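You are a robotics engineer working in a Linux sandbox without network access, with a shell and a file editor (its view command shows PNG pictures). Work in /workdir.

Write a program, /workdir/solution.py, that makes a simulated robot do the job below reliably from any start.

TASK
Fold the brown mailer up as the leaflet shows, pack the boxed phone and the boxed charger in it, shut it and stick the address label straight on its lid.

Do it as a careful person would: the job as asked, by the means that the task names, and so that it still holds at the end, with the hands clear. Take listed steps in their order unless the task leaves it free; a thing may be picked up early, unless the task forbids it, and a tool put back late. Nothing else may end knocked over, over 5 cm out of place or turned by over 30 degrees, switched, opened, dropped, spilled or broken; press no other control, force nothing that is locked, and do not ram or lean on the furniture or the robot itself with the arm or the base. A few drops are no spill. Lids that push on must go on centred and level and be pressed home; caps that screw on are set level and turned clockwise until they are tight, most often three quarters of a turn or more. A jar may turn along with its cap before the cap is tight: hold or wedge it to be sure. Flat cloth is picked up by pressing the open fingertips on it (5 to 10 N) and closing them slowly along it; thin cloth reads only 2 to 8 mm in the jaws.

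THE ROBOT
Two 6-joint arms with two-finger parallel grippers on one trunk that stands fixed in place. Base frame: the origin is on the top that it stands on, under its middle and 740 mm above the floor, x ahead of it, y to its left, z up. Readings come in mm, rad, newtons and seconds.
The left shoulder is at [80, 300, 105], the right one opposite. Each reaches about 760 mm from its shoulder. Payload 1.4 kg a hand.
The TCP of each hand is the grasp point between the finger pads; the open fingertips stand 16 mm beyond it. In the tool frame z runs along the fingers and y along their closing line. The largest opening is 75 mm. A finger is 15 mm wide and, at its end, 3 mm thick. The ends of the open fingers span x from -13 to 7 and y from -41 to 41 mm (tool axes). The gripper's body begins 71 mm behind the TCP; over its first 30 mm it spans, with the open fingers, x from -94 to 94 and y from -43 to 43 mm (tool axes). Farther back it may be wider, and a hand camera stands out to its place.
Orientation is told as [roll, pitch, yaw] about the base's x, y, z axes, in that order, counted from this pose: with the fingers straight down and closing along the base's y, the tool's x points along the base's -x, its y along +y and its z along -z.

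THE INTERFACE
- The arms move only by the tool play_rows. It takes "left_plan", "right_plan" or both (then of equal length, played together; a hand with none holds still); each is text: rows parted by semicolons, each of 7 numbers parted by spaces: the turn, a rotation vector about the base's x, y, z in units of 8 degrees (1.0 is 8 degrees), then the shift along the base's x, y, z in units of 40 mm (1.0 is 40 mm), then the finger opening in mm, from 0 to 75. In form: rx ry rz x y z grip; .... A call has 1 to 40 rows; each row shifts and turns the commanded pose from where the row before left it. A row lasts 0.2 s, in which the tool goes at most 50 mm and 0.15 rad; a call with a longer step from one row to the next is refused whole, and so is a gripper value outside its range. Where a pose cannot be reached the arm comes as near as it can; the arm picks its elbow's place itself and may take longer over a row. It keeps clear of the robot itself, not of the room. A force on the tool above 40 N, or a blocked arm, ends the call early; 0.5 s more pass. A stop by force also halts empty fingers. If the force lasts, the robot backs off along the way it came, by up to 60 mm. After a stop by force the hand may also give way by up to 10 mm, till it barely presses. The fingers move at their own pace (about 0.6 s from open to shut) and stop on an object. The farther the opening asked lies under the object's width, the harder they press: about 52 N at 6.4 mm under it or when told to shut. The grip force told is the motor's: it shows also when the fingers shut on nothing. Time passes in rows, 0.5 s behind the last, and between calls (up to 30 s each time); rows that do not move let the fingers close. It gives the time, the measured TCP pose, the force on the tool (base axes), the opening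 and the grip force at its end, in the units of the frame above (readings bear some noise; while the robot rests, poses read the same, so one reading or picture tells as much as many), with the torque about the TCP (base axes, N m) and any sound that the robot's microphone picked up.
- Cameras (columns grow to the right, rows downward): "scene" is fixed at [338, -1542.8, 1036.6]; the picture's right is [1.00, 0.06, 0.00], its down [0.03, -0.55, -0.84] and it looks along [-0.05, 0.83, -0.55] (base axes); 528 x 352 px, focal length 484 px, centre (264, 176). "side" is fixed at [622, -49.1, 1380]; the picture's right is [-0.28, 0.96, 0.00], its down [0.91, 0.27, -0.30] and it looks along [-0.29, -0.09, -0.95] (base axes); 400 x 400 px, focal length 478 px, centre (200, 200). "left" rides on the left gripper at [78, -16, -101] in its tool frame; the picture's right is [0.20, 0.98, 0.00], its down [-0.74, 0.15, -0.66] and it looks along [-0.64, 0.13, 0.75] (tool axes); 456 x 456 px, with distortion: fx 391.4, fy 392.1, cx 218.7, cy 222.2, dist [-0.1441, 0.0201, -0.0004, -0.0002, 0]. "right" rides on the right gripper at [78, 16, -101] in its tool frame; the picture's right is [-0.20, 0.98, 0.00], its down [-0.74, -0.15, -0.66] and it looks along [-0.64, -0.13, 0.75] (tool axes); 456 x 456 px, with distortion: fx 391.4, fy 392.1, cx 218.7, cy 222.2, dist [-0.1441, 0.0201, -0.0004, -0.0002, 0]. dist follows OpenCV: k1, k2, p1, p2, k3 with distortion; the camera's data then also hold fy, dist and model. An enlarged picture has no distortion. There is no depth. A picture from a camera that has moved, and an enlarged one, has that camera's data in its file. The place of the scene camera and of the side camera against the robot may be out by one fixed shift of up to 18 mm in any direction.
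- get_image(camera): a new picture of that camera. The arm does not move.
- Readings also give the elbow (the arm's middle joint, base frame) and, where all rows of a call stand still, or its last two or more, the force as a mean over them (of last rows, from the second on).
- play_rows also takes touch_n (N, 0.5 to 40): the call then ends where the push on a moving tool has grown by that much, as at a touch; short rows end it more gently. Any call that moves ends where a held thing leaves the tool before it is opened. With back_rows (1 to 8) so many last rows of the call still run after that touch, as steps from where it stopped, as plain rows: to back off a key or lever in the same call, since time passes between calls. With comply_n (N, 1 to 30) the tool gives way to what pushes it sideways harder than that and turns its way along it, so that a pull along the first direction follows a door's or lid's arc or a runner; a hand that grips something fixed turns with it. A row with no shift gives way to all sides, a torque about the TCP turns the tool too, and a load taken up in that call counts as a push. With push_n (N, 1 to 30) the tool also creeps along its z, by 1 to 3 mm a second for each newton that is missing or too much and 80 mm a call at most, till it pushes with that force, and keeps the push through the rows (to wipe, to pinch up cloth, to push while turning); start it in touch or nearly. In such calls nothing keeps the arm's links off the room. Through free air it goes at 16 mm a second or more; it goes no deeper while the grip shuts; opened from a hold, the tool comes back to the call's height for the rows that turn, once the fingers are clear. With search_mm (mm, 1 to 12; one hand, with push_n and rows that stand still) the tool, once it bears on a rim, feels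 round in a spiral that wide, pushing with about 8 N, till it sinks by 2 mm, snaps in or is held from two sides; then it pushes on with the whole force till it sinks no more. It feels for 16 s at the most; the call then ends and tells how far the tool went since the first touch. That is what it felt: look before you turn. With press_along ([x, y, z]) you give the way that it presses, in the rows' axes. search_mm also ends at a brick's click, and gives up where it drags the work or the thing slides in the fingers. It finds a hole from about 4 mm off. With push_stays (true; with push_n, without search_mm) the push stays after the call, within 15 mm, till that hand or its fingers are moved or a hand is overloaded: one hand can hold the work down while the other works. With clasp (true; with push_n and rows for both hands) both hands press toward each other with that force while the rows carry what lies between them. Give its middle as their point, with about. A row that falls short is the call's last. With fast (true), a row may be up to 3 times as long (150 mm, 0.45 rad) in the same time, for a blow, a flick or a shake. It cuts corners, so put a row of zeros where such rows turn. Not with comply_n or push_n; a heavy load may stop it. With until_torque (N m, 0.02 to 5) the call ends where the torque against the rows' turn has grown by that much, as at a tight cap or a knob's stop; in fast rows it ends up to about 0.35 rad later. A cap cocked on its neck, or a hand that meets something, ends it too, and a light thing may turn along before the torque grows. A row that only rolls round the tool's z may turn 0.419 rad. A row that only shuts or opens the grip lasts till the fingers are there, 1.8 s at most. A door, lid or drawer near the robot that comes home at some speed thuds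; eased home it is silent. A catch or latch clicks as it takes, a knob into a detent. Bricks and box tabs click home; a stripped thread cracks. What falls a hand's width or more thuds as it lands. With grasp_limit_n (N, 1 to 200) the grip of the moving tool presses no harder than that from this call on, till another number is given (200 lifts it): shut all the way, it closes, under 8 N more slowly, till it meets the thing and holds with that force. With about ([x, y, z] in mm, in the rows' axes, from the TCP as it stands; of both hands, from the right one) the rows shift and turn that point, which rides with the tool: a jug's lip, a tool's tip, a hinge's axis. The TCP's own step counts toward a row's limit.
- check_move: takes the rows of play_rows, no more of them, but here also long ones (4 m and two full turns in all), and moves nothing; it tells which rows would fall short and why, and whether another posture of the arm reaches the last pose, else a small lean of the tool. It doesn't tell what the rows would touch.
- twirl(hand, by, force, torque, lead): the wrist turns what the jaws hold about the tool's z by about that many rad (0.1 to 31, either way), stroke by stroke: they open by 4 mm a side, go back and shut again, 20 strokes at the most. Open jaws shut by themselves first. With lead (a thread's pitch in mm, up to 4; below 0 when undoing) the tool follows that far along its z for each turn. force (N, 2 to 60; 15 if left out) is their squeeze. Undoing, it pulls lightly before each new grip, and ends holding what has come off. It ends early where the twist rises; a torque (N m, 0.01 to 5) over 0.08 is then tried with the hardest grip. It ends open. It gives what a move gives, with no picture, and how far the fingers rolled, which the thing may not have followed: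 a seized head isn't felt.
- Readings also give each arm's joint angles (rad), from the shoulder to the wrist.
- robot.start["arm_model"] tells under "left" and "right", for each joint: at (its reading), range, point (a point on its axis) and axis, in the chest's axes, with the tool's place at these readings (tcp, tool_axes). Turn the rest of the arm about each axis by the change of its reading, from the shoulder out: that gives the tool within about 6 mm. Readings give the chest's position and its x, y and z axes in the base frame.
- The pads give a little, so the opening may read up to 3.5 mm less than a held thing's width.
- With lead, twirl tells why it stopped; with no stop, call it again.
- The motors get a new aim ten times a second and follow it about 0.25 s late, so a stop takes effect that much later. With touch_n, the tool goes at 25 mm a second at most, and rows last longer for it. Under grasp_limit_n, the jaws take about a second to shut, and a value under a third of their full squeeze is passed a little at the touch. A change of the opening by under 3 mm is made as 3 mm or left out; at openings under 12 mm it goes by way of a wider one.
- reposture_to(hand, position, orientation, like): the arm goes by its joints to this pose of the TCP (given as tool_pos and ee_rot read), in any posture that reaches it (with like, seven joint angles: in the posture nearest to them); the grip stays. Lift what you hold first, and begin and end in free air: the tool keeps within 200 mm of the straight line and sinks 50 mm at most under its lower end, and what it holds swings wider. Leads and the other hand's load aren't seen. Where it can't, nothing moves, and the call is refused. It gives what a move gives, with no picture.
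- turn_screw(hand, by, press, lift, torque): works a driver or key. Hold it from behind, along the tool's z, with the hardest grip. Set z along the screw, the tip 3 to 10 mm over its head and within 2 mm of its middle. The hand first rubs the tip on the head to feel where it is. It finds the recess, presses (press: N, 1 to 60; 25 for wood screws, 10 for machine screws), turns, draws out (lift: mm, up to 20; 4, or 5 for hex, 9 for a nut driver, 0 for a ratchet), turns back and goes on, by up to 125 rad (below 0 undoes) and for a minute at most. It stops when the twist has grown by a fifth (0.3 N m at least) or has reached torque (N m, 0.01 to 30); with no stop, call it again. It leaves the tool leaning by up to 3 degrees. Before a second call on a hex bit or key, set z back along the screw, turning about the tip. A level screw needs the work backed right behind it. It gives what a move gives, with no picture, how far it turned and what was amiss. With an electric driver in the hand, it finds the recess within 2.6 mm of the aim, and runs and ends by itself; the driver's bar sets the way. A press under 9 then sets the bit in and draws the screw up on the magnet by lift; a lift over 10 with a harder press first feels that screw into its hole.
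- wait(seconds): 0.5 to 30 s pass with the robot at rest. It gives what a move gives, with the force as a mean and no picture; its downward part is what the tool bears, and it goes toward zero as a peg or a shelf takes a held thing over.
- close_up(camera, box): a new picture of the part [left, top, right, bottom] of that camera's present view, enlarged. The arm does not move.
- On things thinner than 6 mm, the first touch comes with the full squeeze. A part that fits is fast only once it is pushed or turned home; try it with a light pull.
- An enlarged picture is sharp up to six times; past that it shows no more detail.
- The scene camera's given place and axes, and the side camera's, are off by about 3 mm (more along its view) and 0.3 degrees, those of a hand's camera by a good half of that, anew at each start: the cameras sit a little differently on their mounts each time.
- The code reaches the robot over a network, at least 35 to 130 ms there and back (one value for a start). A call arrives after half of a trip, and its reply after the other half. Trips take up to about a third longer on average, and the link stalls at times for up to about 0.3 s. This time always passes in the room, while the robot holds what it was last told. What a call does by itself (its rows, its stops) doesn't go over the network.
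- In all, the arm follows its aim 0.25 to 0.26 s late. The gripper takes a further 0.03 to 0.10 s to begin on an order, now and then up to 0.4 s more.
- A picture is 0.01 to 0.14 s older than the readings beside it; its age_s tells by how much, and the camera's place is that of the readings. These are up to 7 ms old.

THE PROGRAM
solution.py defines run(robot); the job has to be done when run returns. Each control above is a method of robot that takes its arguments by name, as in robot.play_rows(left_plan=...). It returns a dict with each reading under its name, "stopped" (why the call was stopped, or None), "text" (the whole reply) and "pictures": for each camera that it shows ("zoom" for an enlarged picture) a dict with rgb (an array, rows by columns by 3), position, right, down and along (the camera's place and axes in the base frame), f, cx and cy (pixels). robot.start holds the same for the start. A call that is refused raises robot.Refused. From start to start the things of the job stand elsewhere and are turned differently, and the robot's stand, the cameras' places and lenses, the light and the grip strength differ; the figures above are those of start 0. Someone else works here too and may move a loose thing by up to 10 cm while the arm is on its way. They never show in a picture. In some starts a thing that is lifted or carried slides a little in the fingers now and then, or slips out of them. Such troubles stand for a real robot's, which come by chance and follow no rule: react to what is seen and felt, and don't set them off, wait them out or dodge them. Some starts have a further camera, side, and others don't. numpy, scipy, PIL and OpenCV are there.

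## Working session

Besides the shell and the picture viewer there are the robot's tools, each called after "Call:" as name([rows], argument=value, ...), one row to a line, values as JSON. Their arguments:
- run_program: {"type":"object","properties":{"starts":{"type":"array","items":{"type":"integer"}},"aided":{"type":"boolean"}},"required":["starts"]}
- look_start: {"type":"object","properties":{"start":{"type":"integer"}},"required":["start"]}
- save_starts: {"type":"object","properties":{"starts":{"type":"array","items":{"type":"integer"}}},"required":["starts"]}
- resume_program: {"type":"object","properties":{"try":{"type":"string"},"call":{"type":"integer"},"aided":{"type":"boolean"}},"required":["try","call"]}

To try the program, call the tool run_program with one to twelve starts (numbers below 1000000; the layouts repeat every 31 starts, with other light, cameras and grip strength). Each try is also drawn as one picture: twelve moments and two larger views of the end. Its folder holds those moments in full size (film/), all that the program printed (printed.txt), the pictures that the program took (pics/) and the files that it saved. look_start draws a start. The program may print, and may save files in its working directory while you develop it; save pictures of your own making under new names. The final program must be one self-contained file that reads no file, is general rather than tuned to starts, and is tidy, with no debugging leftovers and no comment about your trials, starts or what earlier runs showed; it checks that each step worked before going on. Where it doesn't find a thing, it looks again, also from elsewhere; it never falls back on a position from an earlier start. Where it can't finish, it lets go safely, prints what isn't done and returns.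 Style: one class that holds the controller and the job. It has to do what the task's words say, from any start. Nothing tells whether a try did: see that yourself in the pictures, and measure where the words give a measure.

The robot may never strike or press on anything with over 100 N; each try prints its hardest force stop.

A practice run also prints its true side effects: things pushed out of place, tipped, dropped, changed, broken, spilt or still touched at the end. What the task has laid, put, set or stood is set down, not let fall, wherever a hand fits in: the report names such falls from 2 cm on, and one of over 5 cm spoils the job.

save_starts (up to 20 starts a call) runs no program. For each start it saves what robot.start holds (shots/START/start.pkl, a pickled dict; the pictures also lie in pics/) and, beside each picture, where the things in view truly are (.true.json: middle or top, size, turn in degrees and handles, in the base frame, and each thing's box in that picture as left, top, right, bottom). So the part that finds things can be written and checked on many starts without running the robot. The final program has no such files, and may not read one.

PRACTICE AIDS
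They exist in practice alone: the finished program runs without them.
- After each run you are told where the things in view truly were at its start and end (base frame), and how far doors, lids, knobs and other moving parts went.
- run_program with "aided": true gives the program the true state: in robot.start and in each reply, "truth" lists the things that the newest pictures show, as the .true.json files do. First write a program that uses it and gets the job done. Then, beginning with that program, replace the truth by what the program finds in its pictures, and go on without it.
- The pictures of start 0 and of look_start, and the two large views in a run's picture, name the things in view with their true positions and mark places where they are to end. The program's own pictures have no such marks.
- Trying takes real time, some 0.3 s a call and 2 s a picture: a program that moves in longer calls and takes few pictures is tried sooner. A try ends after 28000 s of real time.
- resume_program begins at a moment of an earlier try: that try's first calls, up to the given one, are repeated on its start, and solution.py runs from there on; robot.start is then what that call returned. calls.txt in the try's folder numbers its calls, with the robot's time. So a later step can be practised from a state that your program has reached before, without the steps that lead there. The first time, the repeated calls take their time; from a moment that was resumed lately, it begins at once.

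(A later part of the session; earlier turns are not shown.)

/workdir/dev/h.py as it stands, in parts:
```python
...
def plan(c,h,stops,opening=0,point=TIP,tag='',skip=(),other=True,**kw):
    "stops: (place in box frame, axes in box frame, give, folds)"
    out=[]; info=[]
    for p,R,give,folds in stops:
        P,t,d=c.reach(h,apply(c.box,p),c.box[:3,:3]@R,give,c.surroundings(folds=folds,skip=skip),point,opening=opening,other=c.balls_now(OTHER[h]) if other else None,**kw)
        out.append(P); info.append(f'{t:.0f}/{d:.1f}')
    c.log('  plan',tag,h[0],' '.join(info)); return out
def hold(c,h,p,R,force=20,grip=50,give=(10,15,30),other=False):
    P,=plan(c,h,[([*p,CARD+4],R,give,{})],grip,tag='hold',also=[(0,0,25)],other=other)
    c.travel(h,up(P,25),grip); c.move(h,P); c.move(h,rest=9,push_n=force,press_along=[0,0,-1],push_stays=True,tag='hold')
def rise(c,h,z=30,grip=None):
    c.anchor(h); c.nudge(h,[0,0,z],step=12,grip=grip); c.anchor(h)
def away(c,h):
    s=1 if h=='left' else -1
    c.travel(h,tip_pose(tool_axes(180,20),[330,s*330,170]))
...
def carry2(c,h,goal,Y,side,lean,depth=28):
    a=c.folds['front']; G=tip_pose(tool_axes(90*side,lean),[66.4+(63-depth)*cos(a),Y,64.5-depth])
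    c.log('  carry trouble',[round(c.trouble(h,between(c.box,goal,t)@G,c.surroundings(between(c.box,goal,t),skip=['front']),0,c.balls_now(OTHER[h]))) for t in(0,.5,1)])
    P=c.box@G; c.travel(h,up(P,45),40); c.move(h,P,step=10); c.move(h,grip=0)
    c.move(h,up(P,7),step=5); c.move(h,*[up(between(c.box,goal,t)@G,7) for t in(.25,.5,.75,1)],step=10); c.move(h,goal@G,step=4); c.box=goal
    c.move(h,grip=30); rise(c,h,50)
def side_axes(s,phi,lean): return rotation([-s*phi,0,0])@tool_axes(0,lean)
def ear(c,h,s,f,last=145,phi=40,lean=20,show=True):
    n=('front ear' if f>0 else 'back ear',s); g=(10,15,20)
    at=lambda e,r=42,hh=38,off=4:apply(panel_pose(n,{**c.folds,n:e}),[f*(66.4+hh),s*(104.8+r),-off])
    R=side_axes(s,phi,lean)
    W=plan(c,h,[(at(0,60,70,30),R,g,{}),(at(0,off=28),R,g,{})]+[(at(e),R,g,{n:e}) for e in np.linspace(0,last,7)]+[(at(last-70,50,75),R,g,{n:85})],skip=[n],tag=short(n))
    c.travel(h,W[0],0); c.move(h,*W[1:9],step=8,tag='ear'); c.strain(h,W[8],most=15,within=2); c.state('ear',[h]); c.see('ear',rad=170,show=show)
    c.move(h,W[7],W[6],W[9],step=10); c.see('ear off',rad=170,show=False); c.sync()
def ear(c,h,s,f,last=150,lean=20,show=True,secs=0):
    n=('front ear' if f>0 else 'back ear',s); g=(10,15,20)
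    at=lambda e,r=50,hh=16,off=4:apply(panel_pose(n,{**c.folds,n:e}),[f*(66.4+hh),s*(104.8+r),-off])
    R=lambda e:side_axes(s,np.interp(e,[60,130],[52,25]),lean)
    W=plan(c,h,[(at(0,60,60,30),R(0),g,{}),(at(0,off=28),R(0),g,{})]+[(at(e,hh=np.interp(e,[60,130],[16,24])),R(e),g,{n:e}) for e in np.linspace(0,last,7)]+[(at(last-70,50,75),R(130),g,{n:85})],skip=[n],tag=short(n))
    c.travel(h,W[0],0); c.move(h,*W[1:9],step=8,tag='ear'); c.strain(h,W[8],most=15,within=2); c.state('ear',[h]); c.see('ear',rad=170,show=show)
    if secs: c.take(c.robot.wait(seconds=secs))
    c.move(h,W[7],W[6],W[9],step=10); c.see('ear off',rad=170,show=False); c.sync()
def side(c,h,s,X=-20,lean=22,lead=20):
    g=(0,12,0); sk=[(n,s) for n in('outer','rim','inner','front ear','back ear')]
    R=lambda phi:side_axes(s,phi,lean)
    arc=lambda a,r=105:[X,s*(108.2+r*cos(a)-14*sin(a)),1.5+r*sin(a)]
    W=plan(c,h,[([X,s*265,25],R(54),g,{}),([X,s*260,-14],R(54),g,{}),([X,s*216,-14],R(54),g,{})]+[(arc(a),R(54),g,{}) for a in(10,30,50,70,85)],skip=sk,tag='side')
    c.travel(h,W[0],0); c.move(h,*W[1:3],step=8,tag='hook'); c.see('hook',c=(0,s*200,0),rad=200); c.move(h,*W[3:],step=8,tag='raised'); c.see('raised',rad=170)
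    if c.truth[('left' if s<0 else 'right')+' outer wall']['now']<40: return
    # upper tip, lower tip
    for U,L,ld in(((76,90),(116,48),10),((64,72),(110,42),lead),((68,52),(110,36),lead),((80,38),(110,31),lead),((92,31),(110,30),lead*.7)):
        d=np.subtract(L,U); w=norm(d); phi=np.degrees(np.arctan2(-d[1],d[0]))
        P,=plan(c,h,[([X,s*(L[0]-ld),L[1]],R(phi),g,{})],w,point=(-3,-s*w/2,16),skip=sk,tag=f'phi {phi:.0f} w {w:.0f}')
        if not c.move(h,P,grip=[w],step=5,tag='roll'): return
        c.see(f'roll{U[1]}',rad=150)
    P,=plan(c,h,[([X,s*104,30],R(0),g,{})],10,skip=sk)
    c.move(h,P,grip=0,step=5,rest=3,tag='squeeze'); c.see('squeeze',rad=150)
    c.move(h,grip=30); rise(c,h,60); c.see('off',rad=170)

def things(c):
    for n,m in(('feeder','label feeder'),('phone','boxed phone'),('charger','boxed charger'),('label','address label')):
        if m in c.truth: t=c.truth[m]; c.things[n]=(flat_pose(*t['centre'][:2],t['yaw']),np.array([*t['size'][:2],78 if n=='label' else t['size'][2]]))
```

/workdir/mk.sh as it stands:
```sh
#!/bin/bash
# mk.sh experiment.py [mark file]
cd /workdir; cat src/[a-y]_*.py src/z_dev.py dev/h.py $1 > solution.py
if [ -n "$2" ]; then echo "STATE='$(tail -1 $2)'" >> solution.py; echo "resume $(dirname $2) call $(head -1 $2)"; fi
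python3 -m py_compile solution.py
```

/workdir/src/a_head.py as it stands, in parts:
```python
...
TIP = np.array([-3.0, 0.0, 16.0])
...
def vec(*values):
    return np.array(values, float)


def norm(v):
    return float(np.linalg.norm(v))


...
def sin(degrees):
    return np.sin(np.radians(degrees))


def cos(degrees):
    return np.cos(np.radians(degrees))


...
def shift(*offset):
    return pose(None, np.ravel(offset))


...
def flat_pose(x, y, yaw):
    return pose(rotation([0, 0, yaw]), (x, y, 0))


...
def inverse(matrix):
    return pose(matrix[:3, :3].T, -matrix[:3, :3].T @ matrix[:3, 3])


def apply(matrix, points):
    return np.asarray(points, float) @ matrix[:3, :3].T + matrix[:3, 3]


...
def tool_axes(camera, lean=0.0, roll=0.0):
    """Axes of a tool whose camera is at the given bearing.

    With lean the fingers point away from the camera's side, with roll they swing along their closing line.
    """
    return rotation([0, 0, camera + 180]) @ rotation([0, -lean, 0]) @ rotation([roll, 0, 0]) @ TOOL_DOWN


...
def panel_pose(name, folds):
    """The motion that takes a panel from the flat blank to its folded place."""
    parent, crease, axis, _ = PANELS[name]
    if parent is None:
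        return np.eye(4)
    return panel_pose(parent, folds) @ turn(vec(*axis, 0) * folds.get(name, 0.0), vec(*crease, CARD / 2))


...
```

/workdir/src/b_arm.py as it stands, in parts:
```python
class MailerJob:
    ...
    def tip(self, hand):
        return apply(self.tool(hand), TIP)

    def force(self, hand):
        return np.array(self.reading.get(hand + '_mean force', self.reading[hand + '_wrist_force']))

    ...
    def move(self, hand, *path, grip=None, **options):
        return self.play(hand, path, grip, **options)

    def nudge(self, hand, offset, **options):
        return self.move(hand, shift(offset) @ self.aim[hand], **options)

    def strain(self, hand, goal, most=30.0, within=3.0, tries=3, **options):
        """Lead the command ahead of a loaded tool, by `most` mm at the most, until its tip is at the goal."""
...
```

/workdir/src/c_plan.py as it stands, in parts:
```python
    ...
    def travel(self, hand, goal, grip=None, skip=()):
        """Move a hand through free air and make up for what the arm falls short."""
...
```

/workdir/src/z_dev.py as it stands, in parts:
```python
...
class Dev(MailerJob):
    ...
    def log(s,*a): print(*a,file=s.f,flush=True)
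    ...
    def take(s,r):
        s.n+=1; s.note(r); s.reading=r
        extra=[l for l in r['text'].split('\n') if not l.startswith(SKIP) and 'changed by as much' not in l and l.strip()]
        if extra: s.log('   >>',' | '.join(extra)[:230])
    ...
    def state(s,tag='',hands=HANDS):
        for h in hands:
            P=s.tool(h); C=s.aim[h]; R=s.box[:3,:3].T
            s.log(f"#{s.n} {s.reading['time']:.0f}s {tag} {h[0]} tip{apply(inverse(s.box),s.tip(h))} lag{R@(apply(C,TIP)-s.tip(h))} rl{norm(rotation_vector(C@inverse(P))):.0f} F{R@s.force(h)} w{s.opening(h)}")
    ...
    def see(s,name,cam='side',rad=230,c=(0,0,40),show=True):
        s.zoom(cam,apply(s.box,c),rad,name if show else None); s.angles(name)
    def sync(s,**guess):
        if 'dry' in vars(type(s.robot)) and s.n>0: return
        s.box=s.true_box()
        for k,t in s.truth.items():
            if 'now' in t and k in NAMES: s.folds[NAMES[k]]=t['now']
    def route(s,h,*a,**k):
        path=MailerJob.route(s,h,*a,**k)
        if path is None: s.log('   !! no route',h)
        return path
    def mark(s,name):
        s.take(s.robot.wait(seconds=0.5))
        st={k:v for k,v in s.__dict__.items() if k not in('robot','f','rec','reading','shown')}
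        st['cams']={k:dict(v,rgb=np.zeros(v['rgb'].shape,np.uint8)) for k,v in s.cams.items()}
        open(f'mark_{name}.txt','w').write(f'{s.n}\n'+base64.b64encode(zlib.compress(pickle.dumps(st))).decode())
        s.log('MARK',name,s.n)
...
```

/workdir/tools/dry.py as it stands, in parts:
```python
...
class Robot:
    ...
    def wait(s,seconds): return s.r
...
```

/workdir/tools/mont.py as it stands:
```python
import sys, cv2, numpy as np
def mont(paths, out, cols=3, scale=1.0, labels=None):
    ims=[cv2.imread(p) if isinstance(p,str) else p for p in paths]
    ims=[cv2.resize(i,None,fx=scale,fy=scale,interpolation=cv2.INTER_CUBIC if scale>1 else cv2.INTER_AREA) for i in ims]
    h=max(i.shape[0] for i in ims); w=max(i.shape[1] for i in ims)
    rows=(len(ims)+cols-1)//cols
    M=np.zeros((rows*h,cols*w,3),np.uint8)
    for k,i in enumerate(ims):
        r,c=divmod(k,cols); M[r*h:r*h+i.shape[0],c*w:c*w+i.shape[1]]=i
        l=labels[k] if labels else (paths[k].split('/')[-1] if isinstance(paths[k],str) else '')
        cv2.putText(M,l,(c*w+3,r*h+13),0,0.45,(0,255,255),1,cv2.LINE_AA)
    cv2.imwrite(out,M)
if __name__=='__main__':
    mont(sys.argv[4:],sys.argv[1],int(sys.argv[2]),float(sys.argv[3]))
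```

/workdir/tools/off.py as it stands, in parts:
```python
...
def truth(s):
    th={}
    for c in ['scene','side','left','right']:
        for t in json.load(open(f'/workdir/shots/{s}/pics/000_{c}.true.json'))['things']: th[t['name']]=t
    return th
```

```bash
cd /workdir && python3 - <<'E'
s=open('src/z_dev.py').read()
s=s.replace("if path is None: s.log('   !! no route',h)","if path is None: raise RuntimeError('no route '+h)")
open('src/z_dev.py','w').write(s)
s=open('dev/h.py').read()
a=s.index('def side(c'); b=s.index('def things')
s=s[:a]+s[b:]+'''
def local(c,h): return apply(inverse(c.box),c.tip(h))
def crease(c,h,f,Y,goal=153,secs=10):
    n='front' if f>0 else 'back'; g=(10,10,10); H=lambda r:tool_axes(90,0,-f*r)
    arc=lambda a,r:vec(f*(66.4+r*cos(a)),Y,r*sin(a))
    W=plan(c,h,[([f*125,Y,30],H(56),g,{})]+[(arc(a,44)-[f*8*sin(a),0,0],H(56),g,{}) for a in(65,85,100,115)]+[(arc(a,48)+3*vec(f*sin(a),0,-cos(a))-[f*10,0,0],H(45),g,{}) for a in(130,140)],skip=[n,'lid','flap',('wing',1),('wing',-1),(n+' ear',1),(n+' ear',-1)])
    c.travel(h,W[0],0); c.move(h,*W[1:],step=10,tag='in')
    for k in range(10):
        p=local(c,h); a=np.degrees(np.arctan2(p[2]-1.5,f*p[0]-66.4))
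        if a>goal or norm(c.force(h))>28: break
        c.nudge(h,c.box[:3,:3]@vec(-f*0.6,0,-0.8)*np.clip(1.3*(goal+1-a),2,8),step=4)
    c.state(f'polar {a:.0f}',[h]); c.take(c.robot.wait(seconds=secs)); c.see('held',show=False)
    c.move(h,*W[:0:-1],W[0],step=10); c.see('off',show=False)
def stand_lid(c,h,s,bend=22):
    g=(10,10,15); R=side_axes(s,78,-5); sk=['lid','back',('wing',s),('back ear',s),'flap']
    at=lambda b,l,off:apply(panel_pose('lid',{'back':b,'lid':l}),[-129.3-45,s*72,-off])
    b,l=c.folds['back'],c.folds['lid']
    W=plan(c,h,[(at(b,l,30)+[0,s*110,0],R,g,{}),(at(b,l,25),R,g,{}),(at(90,l,7),R,g,{'back':90}),(at(90,0,7),R,g,{'back':90,'lid':0}),(at(90,bend,7),R,g,{'back':90,'lid':bend})],skip=sk,tag='lid')
    c.travel(h,W[0],0); c.move(h,*W[1:],step=8); c.strain(h,W[-1],most=15,within=2); c.state('lid',[h]); c.see('lid',rad=200)
    c.move(h,W[3],W[2],W[0],step=10); c.see('lid off',show=False); c.sync()
def nudge_front(c,h,s):
    g=(10,15,20); R=side_axes(s,30,25)
    W=plan(c,h,[([105,s*75,75],R,g,{}),([100,s*75,45],R,g,{}),([66,s*75,45],R,g,{})],skip=['front',('front ear',s)],tag='nudge')
    c.travel(h,W[0],0); c.move(h,*W[1:],step=8,tag='nudge'); c.see('nudge',show=False); c.move(h,W[1],W[0],step=10); c.see('nudge off',show=False); c.sync()
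def side(c,h,s,X=-20,X2=None,lean=22,u=112):
    g=(0,12,0); sk=[(n,s) for n in('outer','rim','inner','front ear','back ear')]; X2=X if X2 is None else X2
    R=lambda phi:side_axes(s,phi,lean)
    arc=lambda a,r=103:[X+(X2-X)*min(1,a/50),s*(108.2+r*cos(a)-14*sin(a)*(a<60)),1.5+r*sin(a)]
    W=plan(c,h,[([X,s*265,25],R(54),g,{}),([X,s*260,-12],R(54),g,{}),([X,s*212,-12],R(54),g,{})]+[(arc(a),R(54),g,{}) for a in(10,30,50,70,88)],skip=sk,tag='side')
    c.travel(h,W[0],0); c.move(h,*W[1:],step=8,tag='raised'); c.see('raised',rad=170)
    if c.truth[('left' if s<0 else 'right')+' outer wall']['now']<40: return
    for U,L in(((84,94),(124,54)),((72,78),(u+3,44)),((69,62),(u,40)),((73,48),(u,35)),((82,37),(u,31)),((92,31),(u-1,30))):
        d=np.subtract(L,U); w=norm(d); phi=np.degrees(np.arctan2(-d[1],d[0]))
        P,=plan(c,h,[([X2,s*L[0],L[1]],R(phi),g,{})],w,point=(-3,-s*w/2,16),skip=sk,tag=f'phi {phi:.0f} w {w:.0f}')
        lag=apply(c.aim[h],TIP)-c.tip(h)
        if not c.move(h,shift(0.7*lag)@P,grip=[w],step=5): return
        c.strain(h,P,most=18,within=2,tries=2); c.state('roll',[h]); c.see(f'roll{U[1]}',rad=150)
    P,=plan(c,h,[([X2,s*105,30],R(0),g,{})],10,skip=sk)
    c.move(h,P,grip=0,step=5,rest=3,tag='squeeze'); c.see('squeeze',rad=150)
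    c.move(h,grip=30); rise(c,h,60); c.see('off',rad=170)
'''
s=s.replace("[(at(0,60,60,30),R(0),g,{}),(at(0,off=28),R(0),g,{})]","[(at(min(0,c.folds[n]),60,60,30),R(0),g,{}),(at(min(0,c.folds[n]),off=25),R(0),g,{})]")
open('dev/h.py','w').write(s)
E
cat > dev/x7.py <<'E'
def exp(c):
    c.box=flat_pose(328,101,100); c.folds.update(back=76,lid=-25); things(c)
    hold(c,'left',(30,10),tool_axes(90,10,-12),20,0)
    crease(c,'right',-1,-40)
    c.nudge('right',c.box[:3,0]*-30); rise(c,'left',60); c.see('end',show=False); c.sync(); away(c,'left')
    carry2(c,'right',flat_pose(322,-100,155),60,1,28); c.see('S3',show=False); c.sync()
    hold(c,'right',(25,45),tool_axes(90,18),22,0); c.see('held',show=False); c.sync()
    ear(c,'left',-1,1,show=False); ear(c,'left',-1,-1,show=False); c.mark('ears')
    stand_lid(c,'left',-1); nudge_front(c,'left',-1); c.mark('ready')
    side(c,'left',-1,X=-15,X2=15,lean=25)
E
./mk.sh dev/x7.py runs/024_start13/mark_back.txt && python3 tools/dry.py 13
```

```text
resume runs/024_start13 call 120
  plan hold l 0/0.0
  plan  r 0/0.0 0/0.0 0/0.0 0/0.0 0/0.0 0/0.0 0/0.0
  carry trouble [0, 0, 0]
  plan hold r 0/0.0
  plan fe- l 0/0.0 0/0.0 0/0.0 0/0.0 0/0.0 0/0.0 0/0.0 0/0.0 0/0.0 0/0.0
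  plan be- l 0/0.0 0/0.0 0/0.0 0/0.0 0/0.0 0/0.0 0/0.0 0/0.0 0/0.0 0/0.0
  plan lid l 0/6.8 0/1.6 0/0.8 0/0.4 0/0.2
   !! limit -5.0 left [16. 61. 15. 84. 44. 10.]
  plan nudge l 0/0.0 0/0.0 0/0.0
  plan side l 0/0.0 0/0.0 0/0.0 0/0.0 0/0.0 0/0.0 0/0.0 0/0.0
```

```bash
cd /workdir && ls && ls dev src tools runs | head -100 && cat mk.sh show.sh
```

```text
__pycache__
dev
mk.sh
old
pics
runs
shots
show.sh
solution.py
src
start0
tools
view
dev:
blank.py
ctl.py
e1.py
e2.py
e3.py
e4.py
e5.py
fit1.py
h.py
help.py
kin.py
maps.py
model0.py
reach.py
rect.py
t1.py
t2.py
t3.py
v1.py
v2.py
v3.py
v3b.py
x1.py
x2.py
x3.py
x4.py
x5.py
x6.py
x7.py

runs:
003_start14
004_start4
005_start0
006_start13
007_start13
008_start13
009_start13
010_start13
011_start13
012_start28
014_start13
015_start13
016_start13
017_start13
018_start13
019_start13
020_start13
021_start13
022_start13
023_start13
024_start13
025_start13
026_start13
027_start13
028_start13
029_start13

src:
a_head.py
b_arm.py
c_plan.py
z_dev.py

tools:
dry.py
mont.py
off.py
#!/bin/bash
# mk.sh experiment.py [mark file]
cd /workdir; cat src/[a-y]_*.py src/z_dev.py dev/h.py $1 > solution.py
if [ -n "$2" ]; then echo "STATE='$(tail -1 $2)'" >> solution.py; echo "resume $(dirname $2) call $(head -1 $2)"; fi
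python3 -m py_compile solution.py
#!/bin/bash
# show.sh [cols] [scale] : log and named pictures of the latest run
cd /workdir; d=$(ls -d runs/* | tail -1); cut -c1-260 $d/log.txt
ls $d/v_*.png >/dev/null 2>&1 && python3 tools/mont.py view/a.png ${1:-4} ${2:-0.8} $d/v_*.png
```

```bash
cd /workdir && cat src/a_head.py src/b_arm.py
```

```text
"""Folds a roll-end mailer, packs a phone and a charger in it, shuts it and labels it.

Lengths are in mm and angles in degrees; joint angles alone are in radians. Poses are 4 x 4 matrices.
The mailer's frame has its origin under the middle of its floor, X toward the front wall and Z up.
"""
import cv2
import numpy as np
from scipy.ndimage import map_coordinates

HANDS = ('left', 'right')
OTHER = {'left': 'right', 'right': 'left'}
JOINTS = [0, 1, 3, 4, 5, 6]
TOOL_DOWN = np.diag([-1.0, 1.0, -1.0])
UP = np.array([0.0, 0.0, 1.0])
TIP = np.array([-3.0, 0.0, 16.0])
SAG_PER_NM = np.array([0.0, 0.14, 0.14, 0.55, 0.55, 0.0])

# The hand as balls (x, y, z, radius) in the tool's frame: one shut finger, from its tip back, and the rest.
FINGER = np.array([(1, 2, 12, 4), (-2, 3, -2, 7), (0, 6, -18, 8), (-24, 5, -18, 6), (-2, 10, -36, 10),
                   (-24, 10, -36, 10), (-44, 8, -36, 8), (-6, 14, -58, 13), (-32, 14, -58, 13), (-58, 14, -60, 13),
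                   (-84, 14, -64, 12)], float)
PALM = np.array([(x, y, -83, 13) for x in (-5, -44, -83) for y in (-31, 0, 31)]
                + [(-44, 0, z, 30) for z in (-115, -145, -175)] + [(-82, 0, -110, 16), (15, 0, -120, 8),
                                                                   (45, 0, -118, 10)], float)
HAND_CAMERA = (83.0, 16.0, -112.0, 18.0)

CARD = 3.0
# Each panel: parent, a point of its crease, the axis that folds it inward, and its outline in the flat blank.
PANELS = {
    'floor': (None, None, None, [(66.4, 108.2), (-66.4, 108.2), (-66.4, -108.2), (66.4, -108.2)]),
    'front': ('floor', (66.4, 0), (0, -1), [(66.4, -105), (129.3, -105), (129.3, 105), (66.4, 105)]),
    'back': ('floor', (-66.4, 0), (0, 1), [(-66.4, 105), (-129.3, 105), (-129.3, -105), (-66.4, -105)]),
    'lid': ('back', (-129.3, 0), (0, 1), [(-129.3, 97), (-259, 97), (-259, -97), (-129.3, -97)]),
    'flap': ('lid', (-259, 0), (0, 1), [(-259, 92.5), (-296, 92.5), (-310, 86), (-315.7, 72),
                                        (-315.7, -72), (-310, -86), (-296, -92.5), (-259, -92.5)]),
}
for side in (1, -1):
    ear = [(69.3, 104.8), (127, 104.8), (125, 141.7), (111.3, 167), (69.3, 167)]
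    for name, parent, crease, outline in (
            ('front ear', 'front', 104.8, ear),
            ('back ear', 'back', 104.8, [(-x, y) for x, y in ear[::-1]]),
            ('wing', 'lid', 96.4, [(-132.4, 96.4), (-134, 105), (-138, 114.6), (-146, 124), (-157, 133),
                                   (-186, 150.7), (-233, 150.7), (-252, 96.4)][::-1]),
            ('outer', 'floor', 108.2, [(67.9, 108.2), (67.9, 171.2), (-67.9, 171.2), (-67.9, 108.2)]),
            ('rim', ('outer', side), 171.2, [(63.6, 171.2), (63.6, 178), (-63.6, 178), (-63.6, 171.2)]),
            ('inner', ('rim', side), 178.0, [(63.6, 178), (60.7, 238.5), (-60.7, 238.5), (-63.6, 178)])):
        PANELS[name, side] = (parent, (0, side * crease), (side, 0), [(x, side * y) for x, y in outline][::side])


def vec(*values):
    return np.array(values, float)


def norm(v):
    return float(np.linalg.norm(v))


def unit(v):
    return np.asarray(v, float) / norm(v)


def sin(degrees):
    return np.sin(np.radians(degrees))


def cos(degrees):
    return np.cos(np.radians(degrees))


def wrap(degrees, period=360.0):
    return (degrees + period / 2) % period - period / 2


def bearing(v):
    return float(np.degrees(np.arctan2(v[1], v[0])))


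def rotation(vector):
    """The rotation matrix of a rotation vector in degrees."""
    return cv2.Rodrigues(np.radians(np.asarray(vector, float)))[0]


def rotation_vector(matrix):
    return np.degrees(cv2.Rodrigues(np.ascontiguousarray(matrix[:3, :3]))[0].ravel())


def pose(axes=None, place=(0, 0, 0)):
    matrix = np.eye(4)
    matrix[:3, 3] = place
    if axes is not None:
        matrix[:3, :3] = axes
    return matrix


def shift(*offset):
    return pose(None, np.ravel(offset))


def turn(vector, centre):
    """The motion that turns by a rotation vector about a point."""
    axes = rotation(vector)
    return pose(axes, centre - axes @ centre)


def flat_pose(x, y, yaw):
    return pose(rotation([0, 0, yaw]), (x, y, 0))


def yaw_of(matrix):
    return bearing(matrix[:2, 0])


def inverse(matrix):
    return pose(matrix[:3, :3].T, -matrix[:3, :3].T @ matrix[:3, 3])


def apply(matrix, points):
    return np.asarray(points, float) @ matrix[:3, :3].T + matrix[:3, 3]


def nearest_axes(matrix):
    u, _, vt = np.linalg.svd(matrix)
    return u @ vt


def between(first, last, part):
    step = rotation_vector(last[:3, :3] @ first[:3, :3].T)
    return pose(rotation(step * part) @ first[:3, :3], first[:3, 3] + part * (last[:3, 3] - first[:3, 3]))


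def tool_axes(camera, lean=0.0, roll=0.0):
    """Axes of a tool whose camera is at the given bearing.

    With lean the fingers point away from the camera's side, with roll they swing along their closing line.
    """
    return rotation([0, 0, camera + 180]) @ rotation([0, -lean, 0]) @ rotation([roll, 0, 0]) @ TOOL_DOWN


def tip_pose(axes, place, point=TIP):
    """The pose of the TCP that puts a point of the tool at a place."""
    return pose(axes, np.asarray(place, float) - axes @ np.asarray(point, float))


def panel_pose(name, folds):
    """The motion that takes a panel from the flat blank to its folded place."""
    parent, crease, axis, _ = PANELS[name]
    if parent is None:
        return np.eye(4)
    return panel_pose(parent, folds) @ turn(vec(*axis, 0) * folds.get(name, 0.0), vec(*crease, CARD / 2))


def block(frame, low, high):
    """An obstacle: the pose of a cuboid's middle, and its half sizes."""
    low, high = np.asarray(low, float), np.asarray(high, float)
    return frame @ shift((low + high) / 2), (high - low) / 2


def gaps(balls, blocks):
    """The distance from each ball to the nearest block, below zero within it."""
    frames, halves = blocks
    local = np.einsum('bji,bkj->bki', frames[:, :3, :3], balls[None, :, :3] - frames[:, None, :3, 3])
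    beyond = abs(local) - halves[:, None]
    distance = np.sqrt((np.maximum(beyond, 0) ** 2).sum(2)) + np.minimum(beyond.max(2), 0)
    return distance.min(0) - balls[:, 3]


def descend(cost, scales, steps=(1.0, 0.5, 0.25, 0.12), start=None):
    """A pattern search for the cheapest point; entries of scale zero stay as they are."""
    point = np.zeros(len(scales)) if start is None else np.array(start, float)
    best = cost(point)
    for step in steps:
        moves = [sign * step * row for row in np.diag(scales) if row.any() for sign in (1, -1)]
        improved = best > 1e-9
        while improved:
            improved = False
            for move in moves:
                value = cost(point + move)
                if value < best - 1e-6:
                    point, best, improved = point + move, value, True
    return point, best


class MailerJob:
    """The controller of both arms, what they see, and the job."""

    def __init__(self, robot):
        self.robot = robot
        self.reading = robot.start
        self.arms = {hand: self.arm_geometry(robot.start['arm_model'][hand]) for hand in HANDS}
        self.joint_offset = {hand: vec(0, -1.3, -0.4, -0.4, 0, 0) for hand in HANDS}
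        self.grip = {hand: float(np.clip(robot.start[hand + '_gripper_width'], 0, 75)) for hand in HANDS}
        self.aim, self.sent = {}, {}
        self.anchor(*HANDS)
        self.box = np.eye(4)
        self.folds = {name: 0.0 for name in PANELS if name != 'floor'}
        self.edge = None
        self.things = {}
        self.random = np.random.default_rng(0)

    # ---------------------------------------------------------------- kinematics

    def arm_geometry(self, model):
        """The arm's axes and links in the posture nearest to the model's that points the tool straight down."""
        chest = vec(*self.reading['chest position'])
        arm = {'at': np.array(model['at'])[JOINTS], 'range': np.array(model['range'])[JOINTS],
               'point': np.array(model['point'])[JOINTS] + chest,
               'axis': np.array([unit(model['axis'][j]) for j in JOINTS]),
               'tool': pose(nearest_axes(np.array(model['tool_axes']).T), model['tcp'] + chest)}
        home = vec(0, *arm['at'][1:3], np.pi - arm['at'][1:3].sum(), np.pi / 2, 0)
        links = self.links(arm, home)
        point = np.array([apply(link, p) for link, p in zip(links, arm['point'])])
        axis = np.array([link[:3, :3] @ a for link, a in zip(links, arm['axis'])])
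        tool = links[-1] @ arm['tool']
        wrist = vec(point[5, 0], point[5, 1], point[4, 2])
        plane = [complex(p[0] - point[0, 0], p[2]) for p in (point[1], point[2], point[3], wrist)]
        return dict(arm, at=home, point=point, axis=axis, tool=tool, plane=plane, wrist=apply(inverse(tool), wrist))

    @staticmethod
    def links(arm, joints):
        motion, links = np.eye(4), []
        for axis, point, angle in zip(arm['axis'], arm['point'], np.degrees(joints - arm['at'])):
            motion = motion @ turn(axis * angle, point)
            links.append(motion)
        return links

    def forward(self, hand, joints):
        arm = self.arms[hand]
        return self.links(arm, joints)[-1] @ arm['tool']

    def solve(self, hand, target):
        """The joint angles of a pose, and by how many degrees they stay within their ranges."""
        arm = self.arms[hand]
        wrist = apply(target, arm['wrist']) - vec(*arm['point'][0, :2], 0)
        heading = bearing(wrist)
        m = rotation([0, 0, -heading]) @ target[:3, :3] @ TOOL_DOWN
        pitch = np.arctan2(m[0, 2], m[2, 2])
        swing = -np.arcsin(np.clip(m[1, 2], -1, 1))
        spin = np.arctan2(m[1, 0], m[1, 1])
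        shoulder, elbow, knuckle, centre = arm['plane']
        upper, fore = elbow - shoulder, knuckle - elbow
        span = complex(norm(wrist[:2]), wrist[2]) + (knuckle - centre) * np.exp(-1j * pitch) - shoulder
        cosine = (abs(span) ** 2 - abs(upper) ** 2 - abs(fore) ** 2) / (2 * abs(upper) * abs(fore))
        bend = np.angle(fore / upper) + np.arccos(np.clip(cosine, -1, 1))
        lift = -np.angle(span / (upper + fore * np.exp(-1j * bend)))
        sense = np.sign([arm['axis'][0, 2], 1, 1, 1, arm['axis'][4, 0], arm['axis'][5, 2]])
        joints = arm['at'] + sense * vec(np.radians(heading), lift, bend, pitch - lift - bend, swing, spin)
        room = np.degrees(min((joints - arm['range'][:, 0]).min(), (arm['range'][:, 1] - joints).min()))
        return joints, min(room, 100 * (0.95 - cosine))

    def sag(self, hand, joints):
        """How far the arm's own weight bends each joint beyond its reading."""
        arm = self.arms[hand]
        links, point = self.links(arm, joints), arm['point']
        middles = ((point[1] + point[2]) / 2, (point[2] + point[3]) / 2 + [40, 0, 0], point[4],
                   point[5] + [0, 0, 20], point[5] + [-5, 0, -50])
        middles = np.array([apply(link, middle) for link, middle in zip(links[1:], middles)])
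        weights = 9.81e-3 * vec(1.3, 0.9, 0.45, 0.35, 0.7)
        torque = np.zeros(6)
        for j in range(1, 6):
            axis = links[j][:3, :3] @ arm['axis'][j]
            lever = weights[j - 1:] @ (middles[j - 1:] - apply(links[j], point[j]))
            torque[j] = axis[1] * lever[0] - axis[0] * lever[1]
        return SAG_PER_NM * torque

    def joint_error(self, hand, joints):
        return np.radians(self.joint_offset[hand] + self.sag(hand, joints))

    # ---------------------------------------------------------------- readings

    def joints(self, hand):
        return np.array(self.reading[hand + '_joint angles'])[JOINTS]

    def read_pose(self, hand):
        roll, pitch, yaw = np.degrees(self.reading[hand + '_ee_rot'])
        axes = rotation([0, 0, yaw]) @ rotation([0, pitch, 0]) @ rotation([roll, 0, 0]) @ TOOL_DOWN
        return pose(axes, self.reading[hand + '_tool_pos'])

    def tool(self, hand):
        """Where the TCP truly is: its reading, corrected for the joints' offsets and sag."""
        joints = self.joints(hand)
        true = self.forward(hand, joints + self.joint_error(hand, joints))
        return true @ inverse(self.forward(hand, joints)) @ self.read_pose(hand)

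    def tip(self, hand):
        return apply(self.tool(hand), TIP)

    def force(self, hand):
        return np.array(self.reading.get(hand + '_mean force', self.reading[hand + '_wrist_force']))

    def opening(self, hand):
        return self.reading[hand + '_gripper_width']

    # ---------------------------------------------------------------- motion

    def anchor(self, *hands):
        """Count the next rows from where the hands have got to."""
        for hand in hands:
            self.aim[hand], self.sent[hand] = self.tool(hand), self.read_pose(hand)

    def command(self, hand, target):
        """The pose to ask for so that the TCP truly gets to the target."""
        joints, _ = self.solve(hand, target)
        asked = self.forward(hand, joints - self.joint_error(hand, joints))
        return asked @ inverse(self.forward(hand, joints)) @ target

    def play(self, hand, path, grip=None, step=25.0, rest=0, **options):
        """Take a hand through its poses, with one opening or one for each. Returns whether all rows ran."""
        path = list(path) or [self.aim[hand]]
        grips = np.broadcast_to(self.grip[hand] if grip is None else grip, len(path))
        rows = [(self.aim[hand], self.grip[hand] if np.ndim(grip) else grips[0])]
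        for target, opening in zip(path, grips):
            last, was = rows[-1]
            count = max(norm((target - last)[:3, 3]) / step, norm(rotation_vector(target @ inverse(last))) / min(7, step))
            count = max(1, int(np.ceil(count - 1e-6)))
            rows += [(between(last, target, part), was + part * (opening - was))
                     for part in np.arange(1, count + 1) / count]
        rows = rows[1:] + rows[-1:] * rest
        for first in range(0, len(rows), 40):
            plan = ';'.join(self.row(hand, *row) for row in rows[first:first + 40])
            self.take(self.robot.play_rows(**{hand + '_plan': plan}, **options))
            if self.reading['stopped'] or 'out of reach' in self.reading['text']:
                self.anchor(hand)
                return False
        return True

    def row(self, hand, target, opening):
        last = self.sent[hand]
        if not np.allclose(target, self.aim[hand], atol=1e-6):
            self.sent[hand] = self.command(hand, target)
        self.aim[hand], self.grip[hand] = target, opening
        numbers = [*rotation_vector(self.sent[hand] @ inverse(last)) / 8, *(self.sent[hand] - last)[:3, 3] / 40]
        return ' '.join(f'{number:.5f}' for number in numbers) + f' {opening:.1f}'

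    def take(self, reply):
        self.reading = reply

    def move(self, hand, *path, grip=None, **options):
        return self.play(hand, path, grip, **options)

    def nudge(self, hand, offset, **options):
        return self.move(hand, shift(offset) @ self.aim[hand], **options)

    def strain(self, hand, goal, most=30.0, within=3.0, tries=3, **options):
        """Lead the command ahead of a loaded tool, by `most` mm at the most, until its tip is at the goal."""
        for _ in range(tries):
            miss = apply(goal, TIP) - self.tip(hand)
            if norm(miss) < within:
                return True
            lead = apply(self.aim[hand], TIP) - apply(goal, TIP) + miss
            if not self.move(hand, shift(lead * most / max(most, norm(lead))) @ goal, step=6, **options):
                return False
        return norm(apply(goal, TIP) - self.tip(hand)) < within

    def press(self, hand, force, along=(0, 0, -1)):
        """Bear on what lies just below the fingers, and keep bearing on it."""
        return self.move(hand, rest=9, push_n=force, press_along=list(along), push_stays=True)
```

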